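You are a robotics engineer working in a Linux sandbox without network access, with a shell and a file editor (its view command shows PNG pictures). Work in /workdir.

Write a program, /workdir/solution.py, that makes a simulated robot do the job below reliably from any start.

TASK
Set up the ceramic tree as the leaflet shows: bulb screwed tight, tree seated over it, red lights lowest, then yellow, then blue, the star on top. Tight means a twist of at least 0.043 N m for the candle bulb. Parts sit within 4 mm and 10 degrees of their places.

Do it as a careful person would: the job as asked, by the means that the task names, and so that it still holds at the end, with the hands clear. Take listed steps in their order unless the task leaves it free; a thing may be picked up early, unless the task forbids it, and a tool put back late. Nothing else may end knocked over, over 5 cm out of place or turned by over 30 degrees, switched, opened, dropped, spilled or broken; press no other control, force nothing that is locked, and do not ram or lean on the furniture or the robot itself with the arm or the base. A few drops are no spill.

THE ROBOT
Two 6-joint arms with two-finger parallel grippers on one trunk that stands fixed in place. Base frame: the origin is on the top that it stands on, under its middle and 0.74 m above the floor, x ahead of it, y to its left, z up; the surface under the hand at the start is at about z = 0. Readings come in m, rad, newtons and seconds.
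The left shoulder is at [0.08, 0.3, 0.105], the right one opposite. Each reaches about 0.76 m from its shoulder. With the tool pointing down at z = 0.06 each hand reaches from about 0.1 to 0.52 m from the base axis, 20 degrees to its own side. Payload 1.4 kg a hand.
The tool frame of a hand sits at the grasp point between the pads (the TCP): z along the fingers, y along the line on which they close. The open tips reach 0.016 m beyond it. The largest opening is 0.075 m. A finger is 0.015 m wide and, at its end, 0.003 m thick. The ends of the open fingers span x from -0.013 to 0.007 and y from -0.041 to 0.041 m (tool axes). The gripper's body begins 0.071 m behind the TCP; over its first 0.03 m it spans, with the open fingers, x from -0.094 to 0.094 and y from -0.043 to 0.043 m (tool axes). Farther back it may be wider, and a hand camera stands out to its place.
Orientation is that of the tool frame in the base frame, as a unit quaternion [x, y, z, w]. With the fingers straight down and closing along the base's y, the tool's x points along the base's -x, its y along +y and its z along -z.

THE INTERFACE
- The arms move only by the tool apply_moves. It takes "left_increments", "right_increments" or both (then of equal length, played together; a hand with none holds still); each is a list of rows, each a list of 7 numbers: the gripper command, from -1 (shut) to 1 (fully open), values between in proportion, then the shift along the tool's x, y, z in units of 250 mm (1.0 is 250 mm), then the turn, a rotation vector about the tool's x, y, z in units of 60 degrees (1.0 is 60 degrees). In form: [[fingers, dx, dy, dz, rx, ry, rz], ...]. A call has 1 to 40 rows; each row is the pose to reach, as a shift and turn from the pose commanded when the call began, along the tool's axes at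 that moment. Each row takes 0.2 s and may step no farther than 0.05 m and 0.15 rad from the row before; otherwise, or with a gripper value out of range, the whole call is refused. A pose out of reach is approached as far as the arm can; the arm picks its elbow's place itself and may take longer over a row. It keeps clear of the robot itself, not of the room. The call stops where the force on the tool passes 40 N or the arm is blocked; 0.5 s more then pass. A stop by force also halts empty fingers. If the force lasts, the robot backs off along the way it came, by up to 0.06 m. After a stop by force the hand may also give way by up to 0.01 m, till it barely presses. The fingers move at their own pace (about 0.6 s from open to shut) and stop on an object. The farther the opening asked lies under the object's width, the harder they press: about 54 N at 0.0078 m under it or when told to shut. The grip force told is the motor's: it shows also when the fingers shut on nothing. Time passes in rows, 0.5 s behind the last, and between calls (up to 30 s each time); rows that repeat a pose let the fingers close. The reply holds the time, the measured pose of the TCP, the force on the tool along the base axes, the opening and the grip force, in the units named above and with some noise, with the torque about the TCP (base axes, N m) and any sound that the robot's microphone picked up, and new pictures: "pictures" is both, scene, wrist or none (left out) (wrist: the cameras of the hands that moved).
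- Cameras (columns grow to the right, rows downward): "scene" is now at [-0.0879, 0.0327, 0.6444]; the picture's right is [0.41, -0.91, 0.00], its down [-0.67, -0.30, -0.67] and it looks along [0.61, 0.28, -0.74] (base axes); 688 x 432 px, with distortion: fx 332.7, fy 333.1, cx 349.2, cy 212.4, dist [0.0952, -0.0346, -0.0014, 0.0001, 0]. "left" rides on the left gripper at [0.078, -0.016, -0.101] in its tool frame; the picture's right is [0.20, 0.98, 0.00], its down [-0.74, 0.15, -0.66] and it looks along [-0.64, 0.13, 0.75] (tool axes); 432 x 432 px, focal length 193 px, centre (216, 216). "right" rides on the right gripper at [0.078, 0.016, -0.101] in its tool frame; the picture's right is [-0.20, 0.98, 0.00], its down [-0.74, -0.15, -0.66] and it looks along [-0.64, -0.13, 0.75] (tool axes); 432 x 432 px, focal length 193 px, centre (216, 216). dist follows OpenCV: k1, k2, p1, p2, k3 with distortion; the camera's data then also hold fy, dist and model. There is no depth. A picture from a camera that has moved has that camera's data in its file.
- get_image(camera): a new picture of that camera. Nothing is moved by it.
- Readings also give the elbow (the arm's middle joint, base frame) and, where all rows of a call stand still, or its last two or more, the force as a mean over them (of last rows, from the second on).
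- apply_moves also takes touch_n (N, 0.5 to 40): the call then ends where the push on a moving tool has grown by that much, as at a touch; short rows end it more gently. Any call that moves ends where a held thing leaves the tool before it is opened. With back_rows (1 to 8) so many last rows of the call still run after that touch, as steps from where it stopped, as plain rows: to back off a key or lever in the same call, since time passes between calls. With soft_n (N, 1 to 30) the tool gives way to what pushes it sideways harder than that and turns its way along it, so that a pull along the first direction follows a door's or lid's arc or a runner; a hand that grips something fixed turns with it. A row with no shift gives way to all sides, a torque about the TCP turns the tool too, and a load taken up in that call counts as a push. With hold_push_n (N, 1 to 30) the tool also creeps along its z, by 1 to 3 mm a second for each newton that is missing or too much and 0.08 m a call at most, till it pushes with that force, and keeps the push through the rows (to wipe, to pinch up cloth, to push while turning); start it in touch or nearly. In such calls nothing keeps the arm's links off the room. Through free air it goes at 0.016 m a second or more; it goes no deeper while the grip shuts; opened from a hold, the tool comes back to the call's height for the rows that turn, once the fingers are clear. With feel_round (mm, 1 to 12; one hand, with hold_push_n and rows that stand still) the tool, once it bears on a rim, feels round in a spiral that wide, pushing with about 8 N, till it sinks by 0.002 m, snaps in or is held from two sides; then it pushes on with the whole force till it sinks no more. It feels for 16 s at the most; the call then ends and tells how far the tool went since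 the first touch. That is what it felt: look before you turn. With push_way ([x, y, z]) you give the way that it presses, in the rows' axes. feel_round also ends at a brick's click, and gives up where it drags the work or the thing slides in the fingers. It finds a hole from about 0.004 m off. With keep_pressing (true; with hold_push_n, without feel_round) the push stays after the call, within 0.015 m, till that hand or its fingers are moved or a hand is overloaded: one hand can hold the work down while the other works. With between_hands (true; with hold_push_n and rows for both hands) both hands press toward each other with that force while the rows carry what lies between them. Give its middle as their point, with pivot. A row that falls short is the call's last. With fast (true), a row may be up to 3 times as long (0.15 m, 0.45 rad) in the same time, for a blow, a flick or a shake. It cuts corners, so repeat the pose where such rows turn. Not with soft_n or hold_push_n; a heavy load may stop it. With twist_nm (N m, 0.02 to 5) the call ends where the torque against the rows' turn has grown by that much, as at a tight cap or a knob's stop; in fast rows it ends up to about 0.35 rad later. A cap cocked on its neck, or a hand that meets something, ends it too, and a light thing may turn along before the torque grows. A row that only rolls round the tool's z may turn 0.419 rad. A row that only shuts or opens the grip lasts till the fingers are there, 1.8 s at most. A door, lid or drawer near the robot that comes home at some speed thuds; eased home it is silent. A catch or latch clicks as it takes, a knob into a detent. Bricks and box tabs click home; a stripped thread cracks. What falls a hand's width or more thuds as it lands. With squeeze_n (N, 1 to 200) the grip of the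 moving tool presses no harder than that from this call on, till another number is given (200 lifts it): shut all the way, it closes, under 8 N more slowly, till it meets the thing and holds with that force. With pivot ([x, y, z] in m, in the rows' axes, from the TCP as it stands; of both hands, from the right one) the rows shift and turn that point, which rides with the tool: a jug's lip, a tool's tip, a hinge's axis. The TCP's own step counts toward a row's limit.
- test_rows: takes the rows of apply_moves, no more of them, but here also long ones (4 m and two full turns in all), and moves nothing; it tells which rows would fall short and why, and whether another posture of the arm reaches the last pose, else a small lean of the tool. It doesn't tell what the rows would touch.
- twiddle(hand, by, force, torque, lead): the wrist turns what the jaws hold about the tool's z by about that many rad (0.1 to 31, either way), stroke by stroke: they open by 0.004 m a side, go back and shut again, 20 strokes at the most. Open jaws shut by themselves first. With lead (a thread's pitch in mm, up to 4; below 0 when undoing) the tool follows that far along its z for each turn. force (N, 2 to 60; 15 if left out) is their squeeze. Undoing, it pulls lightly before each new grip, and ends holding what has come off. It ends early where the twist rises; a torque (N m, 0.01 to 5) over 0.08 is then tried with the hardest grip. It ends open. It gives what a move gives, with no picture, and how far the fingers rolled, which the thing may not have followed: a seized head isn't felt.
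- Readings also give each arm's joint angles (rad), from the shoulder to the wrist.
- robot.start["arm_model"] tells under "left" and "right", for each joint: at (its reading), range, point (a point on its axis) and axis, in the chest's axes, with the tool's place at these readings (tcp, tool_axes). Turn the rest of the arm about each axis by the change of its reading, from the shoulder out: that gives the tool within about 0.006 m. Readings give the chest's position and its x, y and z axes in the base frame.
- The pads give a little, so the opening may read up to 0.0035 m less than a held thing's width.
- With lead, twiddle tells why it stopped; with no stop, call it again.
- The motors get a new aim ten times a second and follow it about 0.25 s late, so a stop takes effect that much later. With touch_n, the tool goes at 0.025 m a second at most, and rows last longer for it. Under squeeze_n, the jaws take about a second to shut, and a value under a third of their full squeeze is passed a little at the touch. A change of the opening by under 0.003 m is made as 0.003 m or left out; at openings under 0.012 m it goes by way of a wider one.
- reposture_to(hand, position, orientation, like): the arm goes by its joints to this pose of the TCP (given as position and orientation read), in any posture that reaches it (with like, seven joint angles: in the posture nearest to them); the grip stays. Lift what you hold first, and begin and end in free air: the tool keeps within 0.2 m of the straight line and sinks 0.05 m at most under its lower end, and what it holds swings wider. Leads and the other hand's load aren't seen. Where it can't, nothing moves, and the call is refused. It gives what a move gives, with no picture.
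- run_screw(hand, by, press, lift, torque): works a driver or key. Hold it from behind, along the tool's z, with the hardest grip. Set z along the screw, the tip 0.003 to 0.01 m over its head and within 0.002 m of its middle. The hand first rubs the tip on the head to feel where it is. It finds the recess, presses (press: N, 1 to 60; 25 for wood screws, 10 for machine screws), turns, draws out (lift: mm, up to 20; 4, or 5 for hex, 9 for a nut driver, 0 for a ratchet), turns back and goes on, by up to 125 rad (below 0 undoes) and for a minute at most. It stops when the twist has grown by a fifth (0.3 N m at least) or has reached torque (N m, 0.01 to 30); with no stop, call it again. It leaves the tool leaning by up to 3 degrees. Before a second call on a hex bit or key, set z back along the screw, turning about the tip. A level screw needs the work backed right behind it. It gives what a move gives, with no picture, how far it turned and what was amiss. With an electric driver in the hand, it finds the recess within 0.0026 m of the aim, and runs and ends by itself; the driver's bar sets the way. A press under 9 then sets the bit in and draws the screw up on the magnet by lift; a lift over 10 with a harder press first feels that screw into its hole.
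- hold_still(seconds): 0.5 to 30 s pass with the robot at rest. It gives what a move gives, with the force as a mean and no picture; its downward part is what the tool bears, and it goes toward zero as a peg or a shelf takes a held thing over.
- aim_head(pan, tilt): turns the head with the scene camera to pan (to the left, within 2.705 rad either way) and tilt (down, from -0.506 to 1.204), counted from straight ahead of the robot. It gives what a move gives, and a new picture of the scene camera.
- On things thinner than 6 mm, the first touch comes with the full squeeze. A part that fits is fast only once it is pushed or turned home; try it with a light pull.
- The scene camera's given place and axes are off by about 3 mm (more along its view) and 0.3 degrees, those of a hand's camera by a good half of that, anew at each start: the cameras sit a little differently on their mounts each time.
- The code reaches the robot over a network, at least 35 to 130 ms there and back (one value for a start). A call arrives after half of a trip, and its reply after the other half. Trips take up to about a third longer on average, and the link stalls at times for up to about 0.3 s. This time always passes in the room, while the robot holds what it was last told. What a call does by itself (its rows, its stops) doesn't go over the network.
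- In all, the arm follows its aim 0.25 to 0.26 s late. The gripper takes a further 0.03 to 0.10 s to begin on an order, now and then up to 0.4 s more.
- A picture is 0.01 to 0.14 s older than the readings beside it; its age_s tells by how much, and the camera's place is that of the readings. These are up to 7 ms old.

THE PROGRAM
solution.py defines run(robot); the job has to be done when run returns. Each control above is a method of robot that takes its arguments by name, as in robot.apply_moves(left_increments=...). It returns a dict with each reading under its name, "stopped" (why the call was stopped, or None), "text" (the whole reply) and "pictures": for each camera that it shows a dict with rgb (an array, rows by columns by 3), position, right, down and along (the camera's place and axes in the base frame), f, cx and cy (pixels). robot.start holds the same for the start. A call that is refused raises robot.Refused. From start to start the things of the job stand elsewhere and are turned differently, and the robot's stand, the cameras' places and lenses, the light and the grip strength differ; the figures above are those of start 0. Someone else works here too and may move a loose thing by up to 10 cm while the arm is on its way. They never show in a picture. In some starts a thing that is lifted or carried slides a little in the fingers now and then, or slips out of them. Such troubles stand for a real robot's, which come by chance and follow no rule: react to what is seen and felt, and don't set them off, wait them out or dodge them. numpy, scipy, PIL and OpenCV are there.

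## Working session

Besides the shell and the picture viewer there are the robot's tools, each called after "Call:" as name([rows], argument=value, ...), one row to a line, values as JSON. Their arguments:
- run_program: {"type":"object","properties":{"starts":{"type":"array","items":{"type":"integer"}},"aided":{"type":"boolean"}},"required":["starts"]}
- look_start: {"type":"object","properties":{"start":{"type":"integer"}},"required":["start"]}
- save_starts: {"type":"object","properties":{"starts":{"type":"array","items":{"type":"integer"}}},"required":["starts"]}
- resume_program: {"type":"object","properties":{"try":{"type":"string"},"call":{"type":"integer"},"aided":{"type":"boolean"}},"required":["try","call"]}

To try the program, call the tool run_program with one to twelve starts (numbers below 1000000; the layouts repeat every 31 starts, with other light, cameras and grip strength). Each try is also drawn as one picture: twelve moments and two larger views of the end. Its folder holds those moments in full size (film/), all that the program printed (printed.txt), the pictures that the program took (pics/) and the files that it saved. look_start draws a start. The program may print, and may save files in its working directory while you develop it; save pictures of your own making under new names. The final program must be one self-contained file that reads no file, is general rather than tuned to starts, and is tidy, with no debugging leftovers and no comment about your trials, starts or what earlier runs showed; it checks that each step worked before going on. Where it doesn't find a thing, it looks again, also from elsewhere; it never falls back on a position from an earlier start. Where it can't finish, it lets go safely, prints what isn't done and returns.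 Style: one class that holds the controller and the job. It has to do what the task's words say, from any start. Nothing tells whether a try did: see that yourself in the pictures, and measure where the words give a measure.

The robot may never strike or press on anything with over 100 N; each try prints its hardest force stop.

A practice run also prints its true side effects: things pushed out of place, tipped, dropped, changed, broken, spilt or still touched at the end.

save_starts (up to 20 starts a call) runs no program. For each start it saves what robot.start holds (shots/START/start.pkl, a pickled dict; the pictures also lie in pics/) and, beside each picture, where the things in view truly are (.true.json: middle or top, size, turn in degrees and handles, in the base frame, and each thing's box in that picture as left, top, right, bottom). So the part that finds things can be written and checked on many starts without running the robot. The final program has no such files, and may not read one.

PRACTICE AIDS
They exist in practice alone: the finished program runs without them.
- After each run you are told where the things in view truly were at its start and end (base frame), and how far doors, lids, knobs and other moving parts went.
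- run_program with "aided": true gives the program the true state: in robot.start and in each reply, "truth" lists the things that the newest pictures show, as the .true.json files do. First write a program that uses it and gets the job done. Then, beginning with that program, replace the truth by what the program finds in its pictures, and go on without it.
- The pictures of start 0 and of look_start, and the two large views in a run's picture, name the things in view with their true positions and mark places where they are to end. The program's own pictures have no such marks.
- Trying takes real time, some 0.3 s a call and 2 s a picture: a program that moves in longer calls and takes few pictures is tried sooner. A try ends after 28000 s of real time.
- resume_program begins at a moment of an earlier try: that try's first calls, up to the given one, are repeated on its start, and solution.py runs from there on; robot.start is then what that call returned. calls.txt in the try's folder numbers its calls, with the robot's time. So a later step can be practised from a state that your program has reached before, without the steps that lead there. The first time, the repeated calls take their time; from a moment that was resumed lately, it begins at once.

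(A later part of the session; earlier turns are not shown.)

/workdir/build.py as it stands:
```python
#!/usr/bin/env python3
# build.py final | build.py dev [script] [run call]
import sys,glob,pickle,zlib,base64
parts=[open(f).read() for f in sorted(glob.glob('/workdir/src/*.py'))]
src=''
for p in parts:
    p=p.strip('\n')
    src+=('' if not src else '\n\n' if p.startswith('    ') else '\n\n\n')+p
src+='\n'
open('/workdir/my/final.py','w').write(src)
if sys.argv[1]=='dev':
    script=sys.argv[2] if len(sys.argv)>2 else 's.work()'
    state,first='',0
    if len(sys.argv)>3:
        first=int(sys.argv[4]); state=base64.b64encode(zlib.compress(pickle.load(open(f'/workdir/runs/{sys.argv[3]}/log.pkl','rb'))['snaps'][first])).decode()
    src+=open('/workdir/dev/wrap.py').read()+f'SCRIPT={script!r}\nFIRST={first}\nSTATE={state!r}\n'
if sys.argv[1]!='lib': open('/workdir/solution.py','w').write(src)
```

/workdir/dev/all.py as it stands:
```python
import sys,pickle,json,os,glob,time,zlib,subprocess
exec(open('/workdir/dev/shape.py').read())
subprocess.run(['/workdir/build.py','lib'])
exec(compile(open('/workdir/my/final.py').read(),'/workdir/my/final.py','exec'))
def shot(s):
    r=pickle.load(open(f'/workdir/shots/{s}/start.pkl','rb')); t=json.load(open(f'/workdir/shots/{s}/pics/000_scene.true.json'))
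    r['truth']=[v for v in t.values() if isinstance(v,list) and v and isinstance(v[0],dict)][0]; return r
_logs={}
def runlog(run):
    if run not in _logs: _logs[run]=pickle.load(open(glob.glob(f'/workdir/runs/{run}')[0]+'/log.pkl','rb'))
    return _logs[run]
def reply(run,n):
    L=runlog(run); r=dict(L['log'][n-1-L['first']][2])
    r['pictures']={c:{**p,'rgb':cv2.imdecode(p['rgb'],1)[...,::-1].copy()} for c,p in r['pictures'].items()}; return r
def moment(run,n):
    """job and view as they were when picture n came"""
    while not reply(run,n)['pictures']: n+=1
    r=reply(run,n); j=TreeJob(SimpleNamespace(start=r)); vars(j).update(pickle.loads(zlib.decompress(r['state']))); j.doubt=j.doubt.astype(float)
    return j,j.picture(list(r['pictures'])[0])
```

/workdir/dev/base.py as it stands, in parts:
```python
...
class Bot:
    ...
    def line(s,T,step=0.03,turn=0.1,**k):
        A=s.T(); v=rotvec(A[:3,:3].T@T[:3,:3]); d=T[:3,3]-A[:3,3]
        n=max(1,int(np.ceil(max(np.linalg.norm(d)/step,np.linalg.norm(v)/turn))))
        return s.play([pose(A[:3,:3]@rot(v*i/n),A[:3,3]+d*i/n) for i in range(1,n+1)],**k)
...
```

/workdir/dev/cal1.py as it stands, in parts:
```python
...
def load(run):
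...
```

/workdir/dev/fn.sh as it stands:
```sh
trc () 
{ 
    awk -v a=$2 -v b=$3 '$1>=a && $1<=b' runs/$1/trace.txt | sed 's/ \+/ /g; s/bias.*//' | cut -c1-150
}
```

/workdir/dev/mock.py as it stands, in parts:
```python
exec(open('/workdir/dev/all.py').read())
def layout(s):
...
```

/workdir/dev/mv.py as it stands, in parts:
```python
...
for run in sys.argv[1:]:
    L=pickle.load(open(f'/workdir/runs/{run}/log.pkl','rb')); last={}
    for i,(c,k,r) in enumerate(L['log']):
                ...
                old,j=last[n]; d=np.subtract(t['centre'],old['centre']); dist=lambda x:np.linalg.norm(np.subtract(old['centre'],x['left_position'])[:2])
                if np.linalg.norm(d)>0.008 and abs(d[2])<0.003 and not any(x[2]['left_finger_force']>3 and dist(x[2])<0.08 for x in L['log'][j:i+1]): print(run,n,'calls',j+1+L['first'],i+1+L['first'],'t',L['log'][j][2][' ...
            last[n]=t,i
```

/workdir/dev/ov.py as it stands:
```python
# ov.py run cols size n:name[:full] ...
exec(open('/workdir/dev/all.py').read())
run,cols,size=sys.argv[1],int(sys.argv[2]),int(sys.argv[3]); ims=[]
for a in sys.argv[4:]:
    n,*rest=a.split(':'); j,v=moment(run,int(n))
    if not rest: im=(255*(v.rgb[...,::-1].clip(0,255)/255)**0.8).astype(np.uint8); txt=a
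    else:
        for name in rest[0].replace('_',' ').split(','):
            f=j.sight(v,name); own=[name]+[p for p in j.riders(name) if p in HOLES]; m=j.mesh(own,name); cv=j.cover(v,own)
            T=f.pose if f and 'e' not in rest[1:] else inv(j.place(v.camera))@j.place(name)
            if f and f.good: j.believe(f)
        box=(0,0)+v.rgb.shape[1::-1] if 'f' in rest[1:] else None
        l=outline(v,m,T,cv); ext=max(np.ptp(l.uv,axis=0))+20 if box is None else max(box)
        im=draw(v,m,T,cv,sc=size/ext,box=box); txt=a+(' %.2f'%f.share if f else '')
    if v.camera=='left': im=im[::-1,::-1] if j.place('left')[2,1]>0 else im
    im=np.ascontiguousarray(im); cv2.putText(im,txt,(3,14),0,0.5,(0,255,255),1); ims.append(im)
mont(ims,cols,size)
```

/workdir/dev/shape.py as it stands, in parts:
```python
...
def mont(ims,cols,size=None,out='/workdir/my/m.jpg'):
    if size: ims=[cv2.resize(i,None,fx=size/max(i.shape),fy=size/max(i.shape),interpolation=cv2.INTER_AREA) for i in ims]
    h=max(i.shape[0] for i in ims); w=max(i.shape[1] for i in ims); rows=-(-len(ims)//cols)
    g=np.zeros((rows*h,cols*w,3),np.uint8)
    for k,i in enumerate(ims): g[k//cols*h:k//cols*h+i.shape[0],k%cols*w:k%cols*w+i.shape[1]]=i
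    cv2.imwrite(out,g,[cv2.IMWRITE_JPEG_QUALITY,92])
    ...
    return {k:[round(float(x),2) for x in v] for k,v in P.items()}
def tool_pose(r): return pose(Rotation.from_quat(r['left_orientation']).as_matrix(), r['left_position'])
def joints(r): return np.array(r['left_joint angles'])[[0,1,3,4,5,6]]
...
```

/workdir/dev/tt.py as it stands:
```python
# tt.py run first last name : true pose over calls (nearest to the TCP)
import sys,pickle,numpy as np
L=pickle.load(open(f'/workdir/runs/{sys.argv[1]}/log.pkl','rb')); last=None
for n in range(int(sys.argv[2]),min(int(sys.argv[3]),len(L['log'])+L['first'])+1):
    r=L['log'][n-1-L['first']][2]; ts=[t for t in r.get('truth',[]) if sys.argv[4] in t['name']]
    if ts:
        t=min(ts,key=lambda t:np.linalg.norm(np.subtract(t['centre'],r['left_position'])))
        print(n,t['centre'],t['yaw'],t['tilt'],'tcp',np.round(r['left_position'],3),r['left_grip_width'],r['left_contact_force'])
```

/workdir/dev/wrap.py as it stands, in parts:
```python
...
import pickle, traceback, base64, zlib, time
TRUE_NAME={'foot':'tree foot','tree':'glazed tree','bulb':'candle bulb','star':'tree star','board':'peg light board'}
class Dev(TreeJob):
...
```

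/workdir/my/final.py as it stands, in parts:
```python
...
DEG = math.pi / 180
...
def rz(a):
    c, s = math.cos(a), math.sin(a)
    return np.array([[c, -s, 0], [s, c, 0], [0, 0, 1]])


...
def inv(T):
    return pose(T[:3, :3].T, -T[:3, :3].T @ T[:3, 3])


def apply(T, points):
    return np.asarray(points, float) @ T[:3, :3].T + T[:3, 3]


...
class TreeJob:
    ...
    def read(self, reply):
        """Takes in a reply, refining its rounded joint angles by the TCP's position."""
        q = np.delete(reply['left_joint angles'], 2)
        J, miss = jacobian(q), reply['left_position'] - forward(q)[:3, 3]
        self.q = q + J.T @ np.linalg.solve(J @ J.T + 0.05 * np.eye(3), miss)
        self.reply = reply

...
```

View /workdir/my/m.jpg

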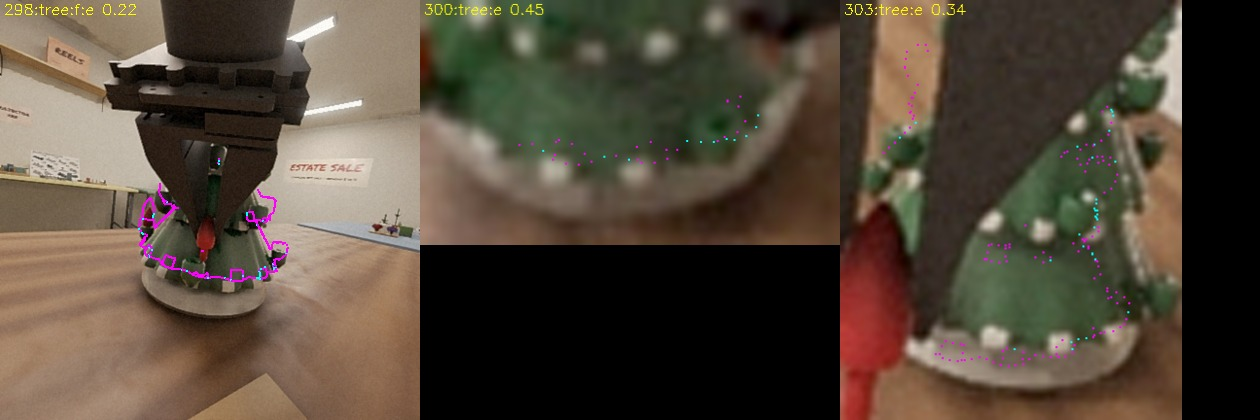

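```bash
cd /workdir; . dev/fn.sh; grep "saw foot" runs/020_start16/trace.txt | awk '{print $1, $(NF-2)}' | tail -9 | tr '\n' ';'; echo; python3 dev/tt.py 020_start13 1 360 "leaflet" | awk '{k=$2 $3 $4 $5; if (k!=p) print; p=k}' | cut -c1-110 | head -20; python3 dev/tt.py 020_start13 236 306 "glazed" | awk '{k=$2 $3 $4 $5; if (k!=p) print; p=k}' | cut -c1-110; python3 dev/ov.py 020_start13 3 420 2 3 193 298:tree:f:e 311:tree:f:e 303
```

```text
142 0;152 0;162 7;184 7;188 7;191 7;194 7;198 7;203 6;
207 [0.374, -0.129, 0.193] -107.0 19 tcp [0.508 0.146 0.281] 0.0232 [1.7, 0.0, -4.6]
208 [0.374, -0.128, 0.193] -107.0 19 tcp [0.507 0.146 0.279] 0.0232 [2.2, -0.1, -4.7]
209 [0.375, -0.127, 0.191] -107.0 18 tcp [0.507 0.147 0.276] 0.0232 [2.0, -0.7, -4.2]
212 [0.377, -0.119, 0.176] -107.0 13 tcp [0.508 0.147 0.238] 0.0232 [1.6, 0.3, -4.3]
218 [0.378, -0.117, 0.169] -107.0 11 tcp [0.508 0.146 0.223] 0.0232 [0.3, -1.1, -5.3]
220 [0.378, -0.117, 0.168] -107.0 10 tcp [0.508 0.145 0.221] 0.0232 [-1.5, 0.2, -6.1]
223 [0.377, -0.118, 0.166] -107.0 10 tcp [0.507 0.143 0.216] 0.0232 [0.0, 0.2, -5.3]
224 [0.377, -0.117, 0.165] -107.0 9 tcp [0.507 0.143 0.216] 0.0232 [0.6, 0.3, -5.5]
227 [0.378, -0.115, 0.162] -107.0 8 tcp [0.51  0.141 0.207] 0.0232 [-0.2, 0.2, -2.2]
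231 [0.378, -0.115, 0.161] -107.0 8 tcp [0.51  0.141 0.205] 0.0232 [0.3, 0.5, 0.4]
232 [0.383, -0.113, 0.159] -107.0 7 tcp [0.51  0.141 0.205] 0.0503 [-0.7, 0.8, 1.0]
237 [0.391, -0.125, 0.157] -107.0 6 tcp [0.321 0.011 0.08 ] 0.0243 [-1.8, 2.6, -0.6]
240 [0.407, -0.136, 0.156] -110.0 6 tcp [ 0.333 -0.002  0.06 ] 0.0243 [0.0, 0.1, 1.9]
241 [0.408, -0.137, 0.156] -110.0 6 tcp [0.327 0.005 0.048] 0.0243 [-0.8, 1.0, 0.3]
254 [0.409, -0.14, 0.156] -110.0 6 tcp [0.422 0.208 0.172] 0.0107 [0.7, -1.7, 0.0]
291 [0.412, -0.146, 0.155] -111.0 6 tcp [0.425 0.099 0.096] 0.0107 [-1.8, 1.2, -1.3]
293 [0.414, -0.146, 0.156] -112.0 6 tcp [0.434 0.099 0.099] 0.0107 [-1.1, 1.4, -0.6]
294 [0.416, -0.147, 0.156] -112.0 6 tcp [0.439 0.099 0.101] 0.0107 [-1.0, 2.2, -0.4]
295 [0.411, -0.148, 0.155] -113.0 6 tcp [0.445 0.098 0.105] 0.0107 [-1.5, 1.2, -0.5]
296 [0.413, -0.152, 0.155] -114.0 6 tcp [0.447 0.097 0.096] 0.0107 [-0.4, -0.4, 0.6]
236 [0.5, 0.147, 0.122] 176.0 0 tcp [0.271 0.279 0.2  ] 0.0503 [0.9, -0.6, -0.6]
```

View /workdir/my/m.jpg

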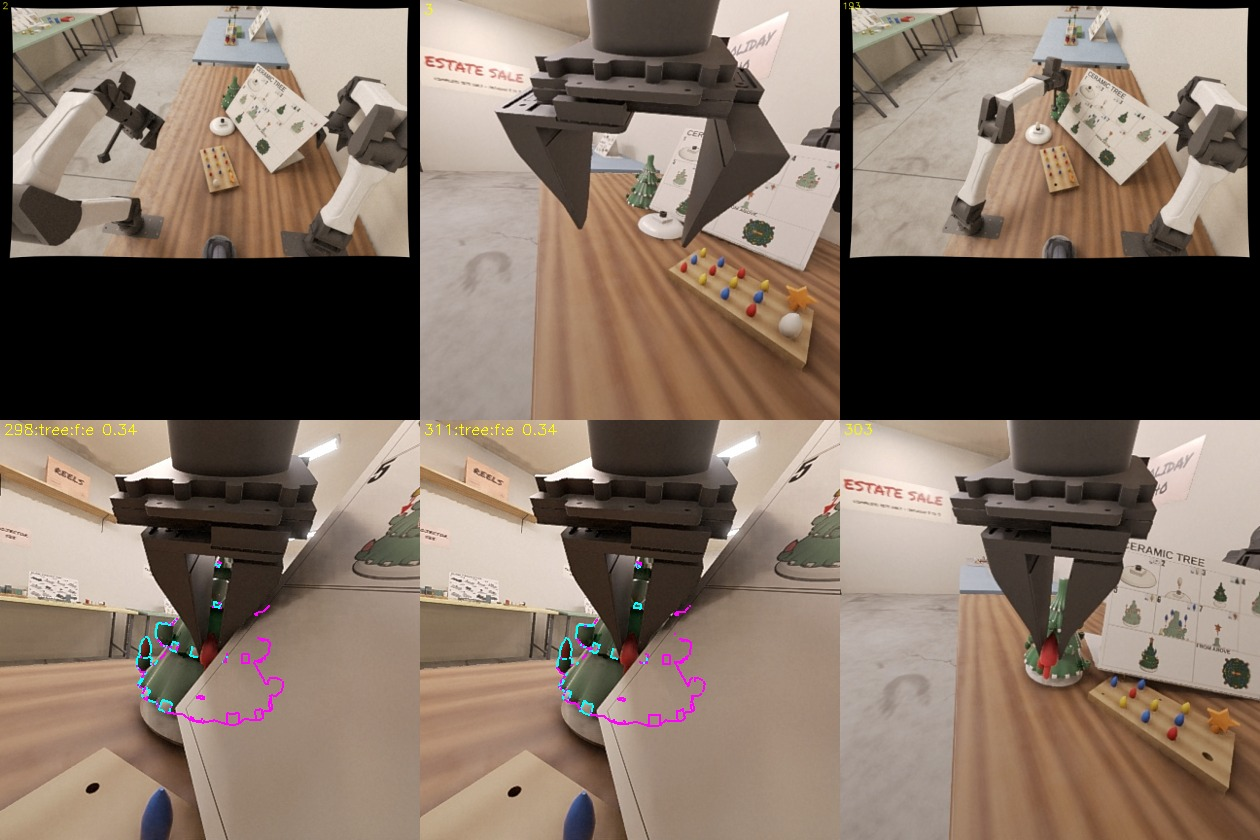

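```bash
cd /workdir; cat dev/shape.py | head -40; cat > dev/lay.py <<'E'
exec(open('/workdir/dev/all.py').read())
ims=[]
for s in range(31):
    try: r=shot(s)
    except Exception as e: continue
    im=np.full((260,260,3),255,np.uint8); P=lambda p:(int(130-(p[1]+0.05)*260),int(260-p[0]*260))
    for t in r['truth']:
        c=np.array(t['centre']); n=t['name']
        if n in('glazed tree','tree foot'): cv2.circle(im,P(c),int(260*(0.08 if n[0]=='g' else 0.068)),(0,160,0) if n[0]=='g' else (120,120,120),-1)
        elif 'leaflet' in n or 'board' in n:
            sx,sy=t['size'][:2]; pts=[P(c+rz(t['yaw']*DEG)@[a*sx/2,b*sy/2,0]) for a,b in((-1,-1),(1,-1),(1,1),(-1,1))]
            cv2.polylines(im,[np.array(pts)],True,(200,0,0) if 'leaflet' in n else (0,100,200),1)
            if 'leaflet' in n:
                cv2.line(im,pts[0],pts[1],(0,0,255),2)
                if s in (0,13,19): print(s,t)
        elif n not in('peg light','candle bulb','tree star') and abs(c[1])<0.6 and c[0]<1.1: print(s,'other',n,c)
    cv2.circle(im,P((0.06,0.3)),5,(0,0,0),-1); cv2.line(im,P((0,0.33)),P((1,0.33)),(0,0,0),1); cv2.putText(im,str(s),(3,14),0,0.5,(0,0,0),1); cv2.rectangle(im,(0,0),(259,259),(200,200,200)); ims.append(im)
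mont(ims,6,260)
E
python3 dev/lay.py
```

```text
import sys,pickle,json,os
for f in ('a_geom','b_mesh','d_vision'): exec(open(f'/workdir/src/{f}.py').read())
np.set_printoptions(precision=2,suppress=True,linewidth=170)
def tree_mesh(P):
    ms=[]
    for k in range(4):
        R,z,Rt,ph,amp,w,h,lift=P['tier%d'%k]
        fr=np.array([-0.5,-w/200,0,w/200]); a=((np.arange(16)[:,None]+fr)*22.5+ph).ravel()*DEG
        dip=np.tile(1-np.cos(fr*np.pi),16)
        H=44 if k<3 else P['neck'][1]-z
        ring=lambda r,zz:np.c_[(r*(1-amp/100*dip))[:,None]*np.c_[np.cos(a),np.sin(a)],zz+0*a]
        col=np.full((3,64),GREEN); col[1]=np.tile([GREEN,WHITE,WHITE,GREEN],16)
        ms.append(loft([ring(R*0.5,z+3),ring(R,z+lift*dip),ring(R-P['in'][k],z+h+lift*dip),ring(Rt,z+H)],col))
    r,z,top=P['neck']
    ms.append(lathe([(r,z-2),(r,top-0.7),(r-0.7,top),(0,top)],GREEN,24))
    r,h,rb,hb=P['cup']; cup=lathe([(0,-hb),(rb,-hb),(r,-h),(r,-0.7),(r-0.7,0),(0,0)],GREEN)
    for k in range(3):
        R,z,ph=P['cup%d'%k]
        for j in range(4): ms.append(placed(cup,pose(p=(heading((ph+90*j)*DEG)*R+UP*z)*MM)))
    return joined(ms)
TREE={'tier0':[68,0,47,0,7,38,6,3],'tier1':[54.5,42,33.5,0,7,38,6,3],'tier2':[41,84,20,0,7,38,6,3],'tier3':[27,126,11,0,7,38,5,3],'in':[2,2,2,2],'neck':[11,156,187],'cup':[7.7,11,3,16],'cup0':[75,24,45],'cup1':[61.5,66,0],'cup2':[48,108,45]}
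def finger_mesh(w):
    h=w*500
    rings=[[[xi,h+g,z],[5.8,h+g,z],[5.8,h+t,z],[xi*0.6,h+0.7*t+0.3*g,z]] for z,g,t,xi in [(-49,3.2,23.06,-63.1),(-11.4,0.7,7.45,-29),(15,0,2.66,-6.3)]]
    c=np.mean(rings[-1],0); rings.append(c+(np.array(rings[-1])-c)*0.01)
    return joined([loft(rings,DARK),loft(np.array(rings)[:,::-1]*[1,-1,1],DARK)])
def hand_cover(view,X,w,k=7):
    m=joined([finger_mesh(w),block(-60,8,w*500+3,w*500+26,-80,-45,DARK),block(-60,8,-w*500-26,-w*500-3,-80,-45,DARK),block(-90,14,-38,38,-170,-68,DARK)])
    d=render(view,placed(m,inv(X)))[0]
    return cv2.erode(d,np.ones((k,k)))
def mount(s):
    r=pickle.load(open(f'/workdir/shots/{s}/start.pkl','rb')); v=make_view(r['pictures']['left']); X=inv(tool_pose(r))@v.told
    return inv(fit(v,finger_mesh(r['left_grip_width']),inv(X),spread(1.5,1.5,1.7,.2,.2,.2),reaches=(8,4,2,2)).pose)
def truth(r,name,near=None):
    t=[t for t in r.get('truth',[]) if t['name']==name]
    if not t: return None
    t=t[0] if near is None else min(t,key=lambda t:np.linalg.norm(np.subtract(t['centre'],near)))
    return pose(rz(t['yaw']*DEG),t['centre'][:2]+[t['foot_top_z'][0]])
def draw(view,mesh,T,cover,sc=3,box=None,reach=2):
    l=outline(view,mesh,T,cover); f,t=find_edges(view,l,reach)
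```

View /workdir/my/m.jpg

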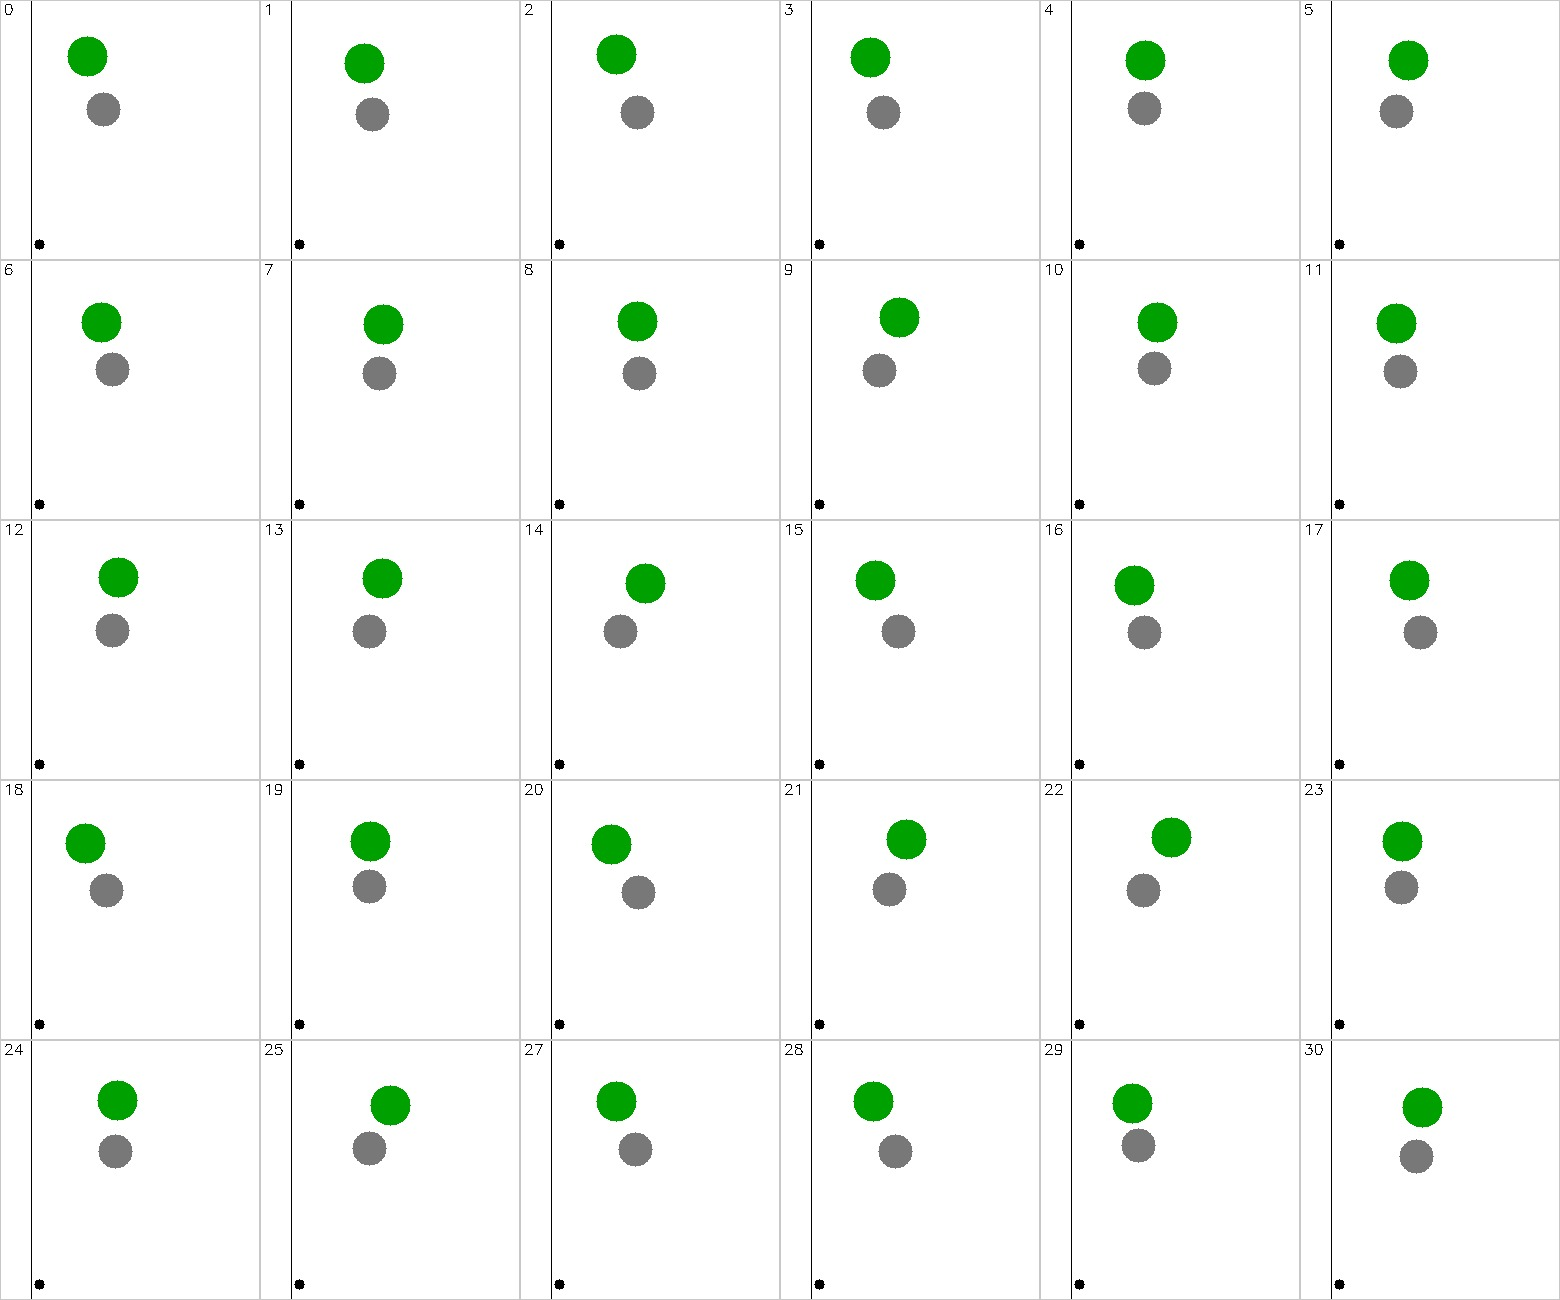

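```bash
cd /workdir; cat > /tmp/a.py <<'E'
exec(open('/workdir/dev/all.py').read())
print({t['name'] for t in shot(13)['truth']})
for n in (207,300):
  print([t for t in reply('020_start13',n)['truth'] if 'leaf' in t['name']])
ims=[]
for s in range(31):
    if s==26: continue
    im=np.ascontiguousarray(shot(s)['pictures']['scene']['rgb'][:330,250:,::-1]); im=(255*(im/255)**0.8).astype(np.uint8); cv2.putText(im,str(s),(3,24),0,0.9,(0,0,255),2); ims.append(cv2.resize(im,(263,198),interpolation=cv2.INTER_AREA))
cv2.imwrite('/workdir/my/m.jpg',np.vstack([np.hstack(ims[i:i+6]) for i in range(0,30,6)]))
E
python3 /tmp/a.py
```

```text
{'candle bulb', 'peg light', 'tree star', 'glazed tree', 'tree foot'}
[{'name': 'tree leaflet', 'centre': [0.374, -0.129, 0.193], 'size': [0.42, 0.193, 0.265], 'yaw': -107.0, 'tilt': 19, 'foot_top_z': [0.0, 0.387]}]
[{'name': 'tree leaflet', 'centre': [0.413, -0.152, 0.155], 'size': [0.42, 0.193, 0.265], 'yaw': -114.0, 'tilt': 6, 'foot_top_z': [0.0, 0.309]}]
```

View /workdir/my/m.jpg

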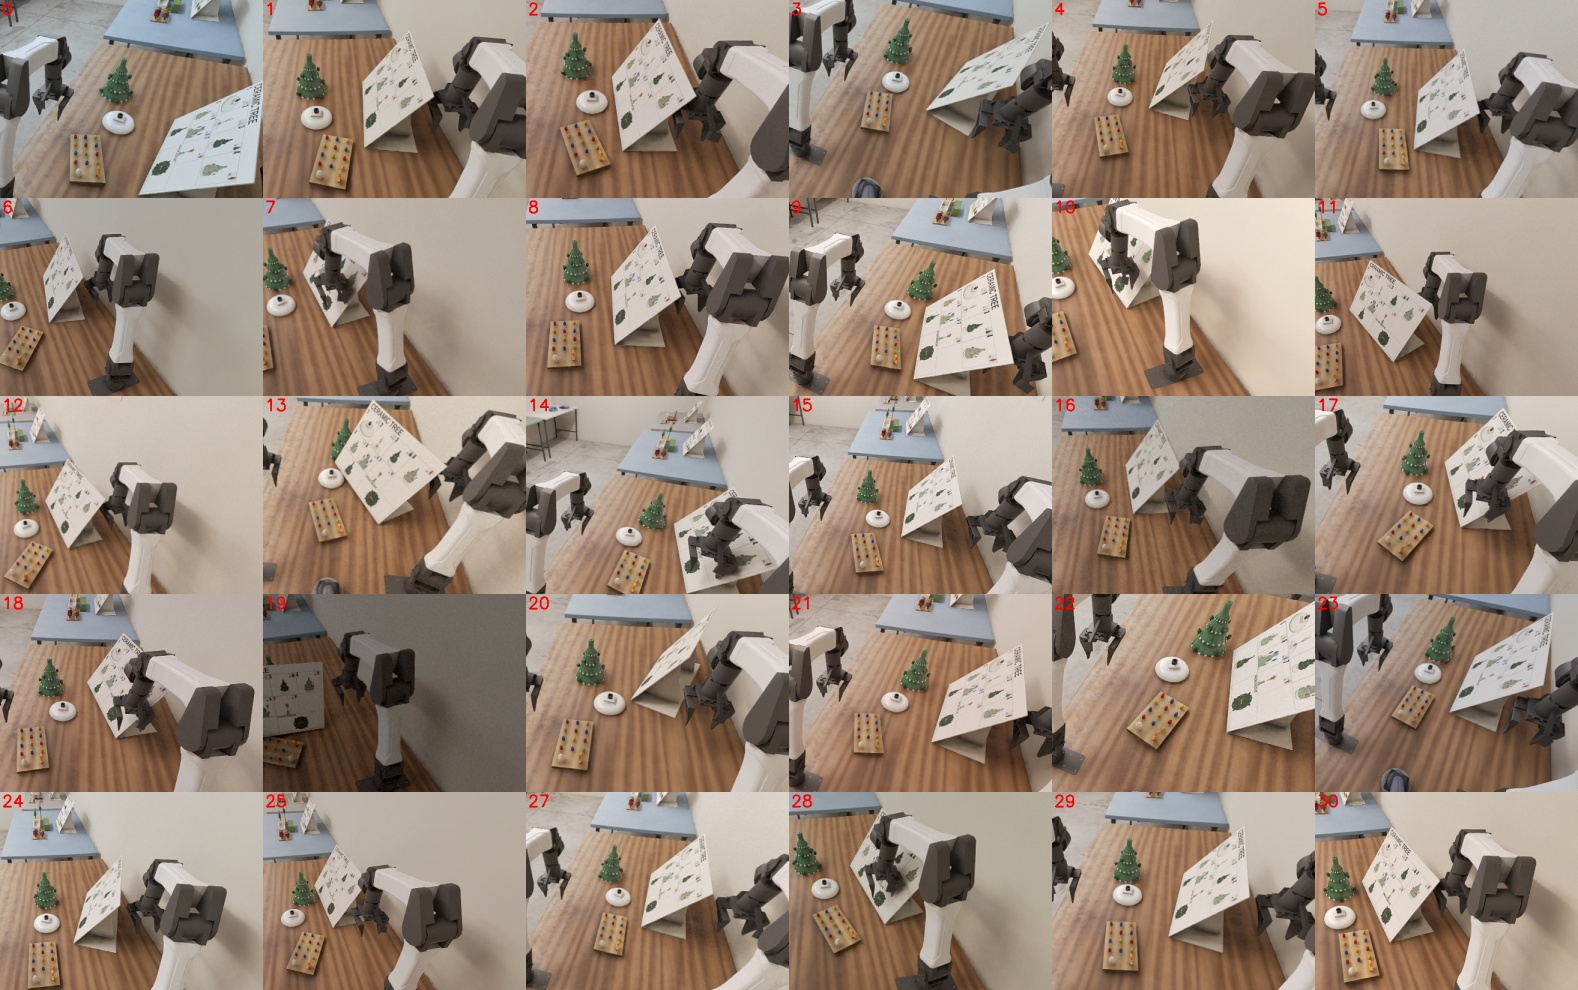

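Call:
save_starts(starts=[44,50,75,81,57])

```text
shots/44: start.pkl, pics/000_scene.true.json, pics/000_right.true.json, pics/000_left.true.json
shots/50: start.pkl, pics/000_scene.true.json, pics/000_right.true.json, pics/000_left.true.json
shots/75: start.pkl, pics/000_scene.true.json, pics/000_right.true.json, pics/000_left.true.json
shots/81: start.pkl, pics/000_scene.true.json, pics/000_right.true.json, pics/000_left.true.json
shots/57: start.pkl, pics/000_scene.true.json, pics/000_right.true.json, pics/000_left.true.json
```

```bash
cd /workdir; cat > /tmp/a.py <<'E'
exec(open('/workdir/dev/all.py').read())
rows=[]
for s in (44,75,19,50,81,57):
    r=shot(s); print(s,[(t['name'][:6],t['centre'][:2]) for t in r['truth'] if t['name'] in('glazed tree','tree foot','candle bulb')],r['left_position'])
    im=np.hstack([r['pictures'][c]['rgb'][...,::-1] for c in('scene','left')]); im=(255*(im/255)**0.8).astype(np.uint8); cv2.putText(im,str(s),(3,24),0,0.9,(0,0,255),2); rows.append(cv2.resize(im,None,fx=0.65,fy=0.65,interpolation=cv2.INTER_AREA))
cv2.imwrite('/workdir/my/m.jpg',np.vstack([np.hstack(rows[i:i+2]) for i in range(0,6,2)]))
E
python3 /tmp/a.py
```

```text
44 [('tree f', [0.57, 0.029]), ('glazed', [0.776, -0.023]), ('candle', [0.228, 0.031])] [0.3965, 0.2969, 0.114]
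75 [('tree f', [0.57, 0.029]), ('glazed', [0.776, -0.023]), ('candle', [0.228, 0.031])] [0.3964, 0.2969, 0.1136]
19 [('tree f', [0.592, 0.029]), ('glazed', [0.764, 0.024]), ('candle', [0.243, 0.015])] [0.3058, 0.2972, 0.1268]
50 [('tree f', [0.592, 0.029]), ('glazed', [0.764, 0.024]), ('candle', [0.243, 0.015])] [0.3056, 0.2971, 0.1269]
81 [('tree f', [0.592, 0.029]), ('glazed', [0.764, 0.024]), ('candle', [0.243, 0.015])] [0.3057, 0.2972, 0.1269]
57 [('tree f', [0.566, 0.01]), ('glazed', [0.772, 0.02]), ('candle', [0.235, -0.007])] [0.398, 0.2972, 0.1127]
```

View /workdir/my/m.jpg

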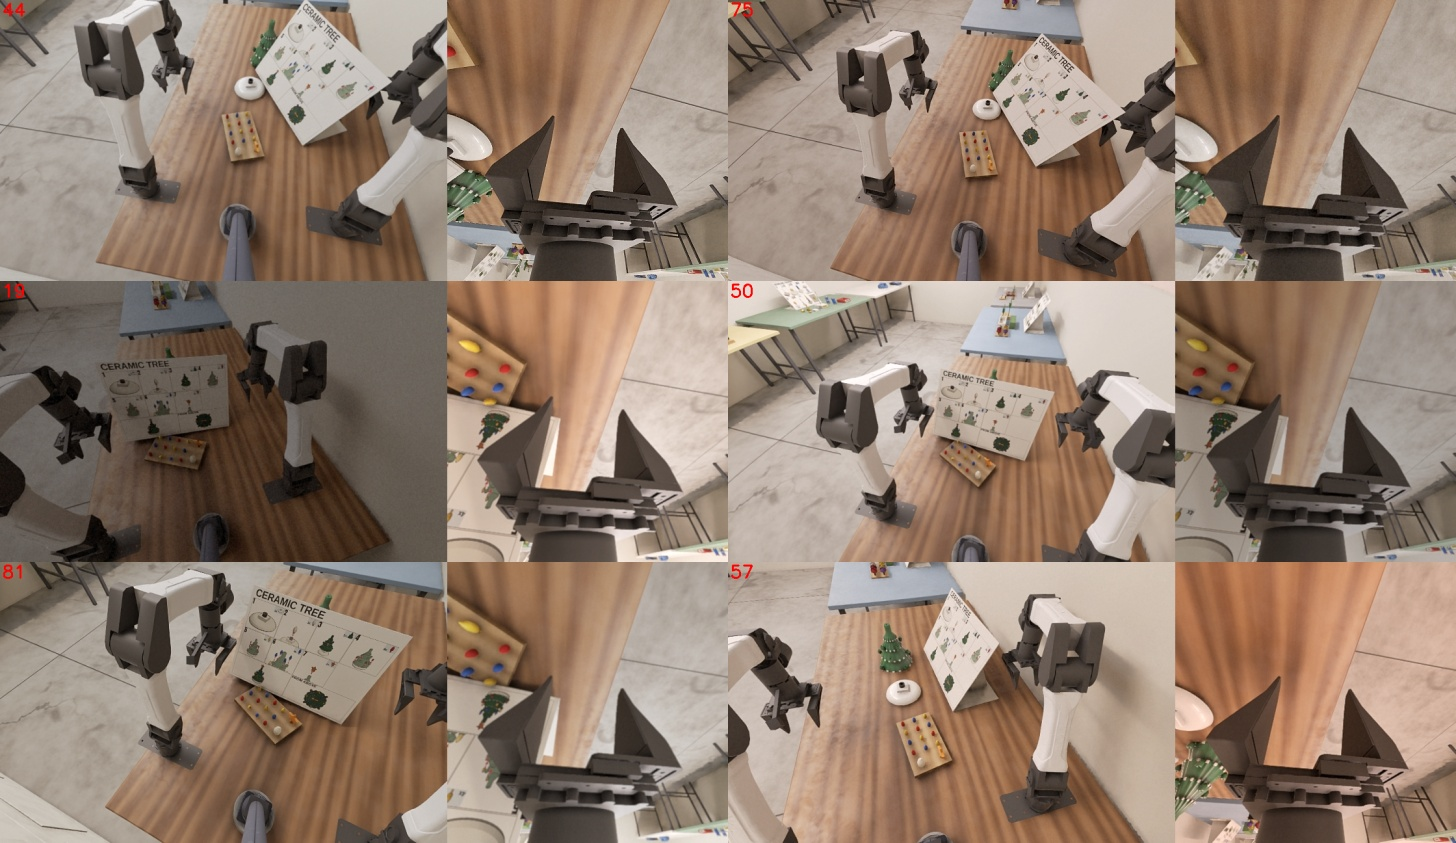

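```bash
cd /workdir; . dev/fn.sh; cat > dev/sl.py <<'E'
# sl.py RUNS: jumps of the held part relative to the TCP
import sys,pickle,numpy as np
from scipy.spatial.transform import Rotation as R
for run in sys.argv[1:]:
    L=pickle.load(open(f'/workdir/runs/{run}/log.pkl','rb')); last=None; out=[]
    for i,(c,k,r) in enumerate(L['log']):
        ts=[t for t in r.get('truth',[]) if t['name'] in('peg light','tree star','candle bulb')]
        cur=None
        if ts and r['left_finger_force']>5:
            t=min(ts,key=lambda t:np.linalg.norm(np.subtract(t['centre'],r['left_position'])))
            d=R.from_quat(r['left_orientation']).inv().apply(np.subtract(t['centre'],r['left_position']))*1000
            if np.linalg.norm(d)<32: cur=(d,t['tilt'],r['left_grip_width'],np.array(r['left_position']))
        if cur and last and (abs(cur[1]-last[1])>9 or abs(cur[2]-last[2])>0.0008 or np.linalg.norm(cur[0]-last[0])>4+25*np.linalg.norm(cur[3]-last[3])):
            out.append('%d %s d%s tilt %d>%d w %.1f>%.1f'%(i+1+L['first'],t['name'][-5:],np.round(cur[0]-last[0]).astype(int),last[1],cur[1],last[2]*1e3,cur[2]*1e3))
        last=cur
    print(run,'; '.join(out)[:420])
E
python3 dev/sl.py $(ls runs | grep '^0\(18\|20\)'); grep -n "SETBACK" runs/020_start20/trace.txt | head -3; trc 020_start15 696 706 | grep -v move | cut -c1-140
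```

```text
018_start1 
018_start2 302 light d[2 2 1] tilt 18>31 w 10.8>10.8; 304 light d[-1  1 -1] tilt 31>18 w 10.8>10.8; 345 light d[2 2 0] tilt 19>34 w 10.8>10.8; 347 light d[-2  0 -1] tilt 34>19 w 10.8>10.8; 404 light d[3 1 0] tilt 15>35 w 10.8>10.8; 406 light d[1 1 1] tilt 35>16 w 10.8>10.8; 449 light d[-1  0 -1] tilt 12>35 w 10.8>10.8; 451 light d[-3  0 -1] tilt 35>13 w 10.8>10.8
018_start3 58  bulb d[-14 -10   6] tilt 0>1 w 21.0>21.0; 67  bulb d[ 6 -2  0] tilt 0>0 w 21.0>21.0; 68  bulb d[ 3 -3 -2] tilt 0>0 w 21.0>21.0; 69  bulb d[ 0 -4 -3] tilt 0>0 w 21.0>21.0; 70  bulb d[-2 -4 -2] tilt 0>0 w 21.0>21.0; 79  bulb d[7 0 0] tilt 0>0 w 21.1>21.1; 80  bulb d[ 4 -2 -2] tilt 0>0 w 21.1>21.1; 81  bulb d[ 1 -5 -3] tilt 0>0 w 21.1>21.1; 82  bulb d[-2 -5 -3] tilt 0>0 w 21.1>21.1; 90  bulb d[7 0 0] tilt 0>0 w 21.1
018_start8 188  bulb d[ 2 -3 -2] tilt 0>0 w 21.3>21.3; 327 light d[-3 -2 -1] tilt 4>21 w 11.2>11.2; 329 light d[3 5 0] tilt 21>5 w 11.2>11.2; 357 light d[-8 -1  2] tilt 1>1 w 10.9>10.9; 428 light d[-7 -9 -3] tilt 0>1 w 10.9>10.9; 480 light d[-8 -5 -3] tilt 1>1 w 10.9>10.9; 565 light d[-7  1  3] tilt 0>1 w 10.9>10.9; 681 light d[-9 -8 -1] tilt 1>1 w 10.9>10.9
020_start11 361 light d[-2 -3 -1] tilt 1>20 w 11.5>11.5; 364 light d[1 2 0] tilt 20>9 w 11.5>11.5; 398 light d[-1 -3 -1] tilt 1>20 w 11.5>11.5; 401 light d[0 2 1] tilt 20>10 w 11.5>11.5; 411 light d[-1 -3 -1] tilt 1>20 w 11.5>11.5; 414 light d[1 3 1] tilt 20>10 w 11.5>11.5; 424 light d[-1 -4 -2] tilt 1>20 w 11.3>11.3; 427 light d[1 2 0] tilt 20>9 w 11.3>11.3; 437 light d[-2 -4  0] tilt 1>20 w 11.3>11.3
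020_start13 253 light d[-3  2 -3] tilt 1>12 w 10.7>10.7; 301 light d[-4 -2 -3] tilt 4>21 w 10.7>10.7; 304 light d[3 2 2] tilt 21>8 w 10.7>10.7; 314 light d[-4 -4 -2] tilt 4>21 w 10.7>10.7; 317 light d[3 3 2] tilt 21>8 w 10.7>10.7; 327 light d[-4 -3 -3] tilt 4>21 w 10.7>10.7; 330 light d[4 3 2] tilt 21>8 w 10.7>10.7; 340 light d[-4 -3 -2] tilt 5>21 w 10.7>10.7; 343 light d[3 2 1] tilt 21>8 w 10.7>10.7; 353 light d[-5 -3 -3] tilt 
020_start14 458 light d[-3  2 -3] tilt 1>12 w 10.8>10.8; 526 light d[ 0  3 -1] tilt 1>12 w 10.8>10.8; 658 light d[-1  4 -1] tilt 0>10 w 10.8>10.8
020_start15 409 light d[ 1 -3  0] tilt 1>11 w 11.3>11.3
020_start16 74  bulb d[-13  -6   4] tilt 1>1 w 20.6>20.6; 84  bulb d[ 5  0 -2] tilt 0>0 w 20.6>20.6; 85  bulb d[ 3 -2 -2] tilt 0>0 w 20.6>20.6; 86  bulb d[ 1 -3 -3] tilt 0>0 w 20.6>20.6; 94  bulb d[ 6  2 -1] tilt 0>0 w 20.6>20.6; 95  bulb d[ 5 -2 -3] tilt 0>0 w 20.6>20.6; 96  bulb d[ 3 -3 -2] tilt 0>0 w 20.6>20.6; 97  bulb d[ 0 -5 -2] tilt 0>0 w 20.6>20.6; 105  bulb d[ 6  2 -1] tilt 0>0 w 20.6>20.6; 106  bulb d[ 5 -1 -2] tilt 0>
020_start17 337 light d[ 0  0 -2] tilt 0>12 w 10.8>10.8; 656 light d[-2  1  0] tilt 3>13 w 10.8>10.8
020_start18 362 light d[0 0 2] tilt 3>19 w 11.0>11.0; 365 light d[ 0  1 -1] tilt 19>8 w 11.0>10.8; 375 light d[0 2 0] tilt 2>19 w 10.8>10.8; 378 light d[ 0  0 -1] tilt 19>7 w 10.8>10.8; 725 light d[ 3 -3  0] tilt 0>11 w 11.3>11.3
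020_start20 111  bulb d[ 4  1 -2] tilt 0>0 w 20.8>20.8; 121  bulb d[ 4  0 -2] tilt 0>0 w 20.8>20.8; 123  bulb d[ 1 -4 -2] tilt 0>0 w 20.8>20.8; 142  bulb d[ 4  0 -2] tilt 0>0 w 20.8>20.8; 152  bulb d[ 4  0 -2] tilt 0>0 w 20.8>20.8; 416 light d[0 2 2] tilt 0>12 w 10.9>10.9; 438 light d[-2 -7 -2] tilt 0>19 w 10.9>10.9; 441 light d[2 5 1] tilt 19>1 w 10.9>10.9; 474 light d[ 2 -8 -3] tilt 0>4 w 10.9>10.9; 511 light d[1 1 2] tilt 1>1
549:435 SETBACK insert the yellow light 1 is not seen where it should be
906:695 SETBACK travel a pose is out of reach
920:700 SETBACK travel a pose is out of reach
696 saw tree sh 0.67 n 380 sur 1.3 [ 0.8 1.4 -1.2 -0. 0.1 0.2] at [508.2 174.2 28. ] err [ 4.5 1.1 -0.4] 0 0.2 0
702 saw tree sh 0.62 n 420 sur 0.8 [ 0. 0.1 -0.1 -0.1 0.1 0.2] at [508.2 174.2 28. ] err [ 4.5 1.2 -0.4] 0 0.2 0
702 saw star sh 0.80 n 79 sur 1.4 SLACK [-6.5 -0.7 -4.3 0.1 5. 1.3] at [512.4 175.9 222.4] err [ 5.9 2.7 -0.7] 0 5.3 3
704 saw tree sh 0.63 n 427 sur 1.2 [ 0.4 0.5 -0.5 -0.1 0.1 0.3] at [508.3 174.3 28. ] err [ 4.5 1.3 -0.4] 0 0.2 0
704 saw star sh 0.80 n 80 sur 0.5 [-0.9 -0.2 -0.3 -0.3 0.3 -0.5] at [508.4 172.8 231.3] err [ 6.1 3.6 -1.7] 0 0.7 2
```

```bash
cd /workdir; . dev/fn.sh; trc 020_start20 688 696 | grep -v move | cut -c1-140; python3 dev/ov.py 020_start20 4 300 435:tree,yellow_light_1 470 695 2; cp my/m.jpg /tmp/1.jpg;  python3 dev/ov.py 020_start18 4 300 92:foot,bulb 105:foot,bulb 786:board:f 6:foot:f:e; python3 -c "
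import cv2,numpy as np; cv2.imwrite('my/m.jpg',np.vstack([cv2.imread('/tmp/1.jpg'),cv2.imread('my/m.jpg')]))"
```

```text
688 saw board sh 0.81 n 546 sur 0.5 [ 0.5 -0.1 0.1 0. -0. -0.1] at [339.4 107.6 0. ] err [-1.6 -1.4 0. ] 0 0.1 0
690 saw board sh 0.81 n 492 sur 0.9 [ 0.6 0.3 -0.3 -0. -0. -0.1] at [339.4 107.6 0. ] err [-1.6 -1.4 0. ] 0 0.1 0
690 > shut blue light 3 45 t=1198
692 saw board sh 0.80 n 489 sur 0.6 [ 0.2 -0.3 0.1 -0.1 0.1 -0. ] at [339.4 107.6 0. ] err [-1.6 -1.4 0. ] 0 0.1 0
692 saw blue light 3 sh 0.66 n 30 sur 2.5 [-1.8 0.3 -0.5 1.5 -1.2 -0.6] at [344.4 147.7 6.1] err [-1.4 -1.8 -0.4] 0 1.7 4
695 saw board sh 0.85 n 487 sur 0.7 [ 0.4 -0.2 0.4 0.1 -0. 0. ] at [339.4 107.6 0. ] err [-1.6 -1.4 0. ] 0 0.1 0
695 saw blue light 3 sh 0.85 n 54 sur 2.6 [-3.6 2.2 -1. 1.1 -3.3 -0.3] at [343.5 147.6 61. ] err [-1.1 -1.5 0.5] -1 3.7 4
695 > insert blue light 3 tree t=1206
695 > travel tree t=1206
695 SETBACK travel a pose is out of reach
695 > recover t=1206
```

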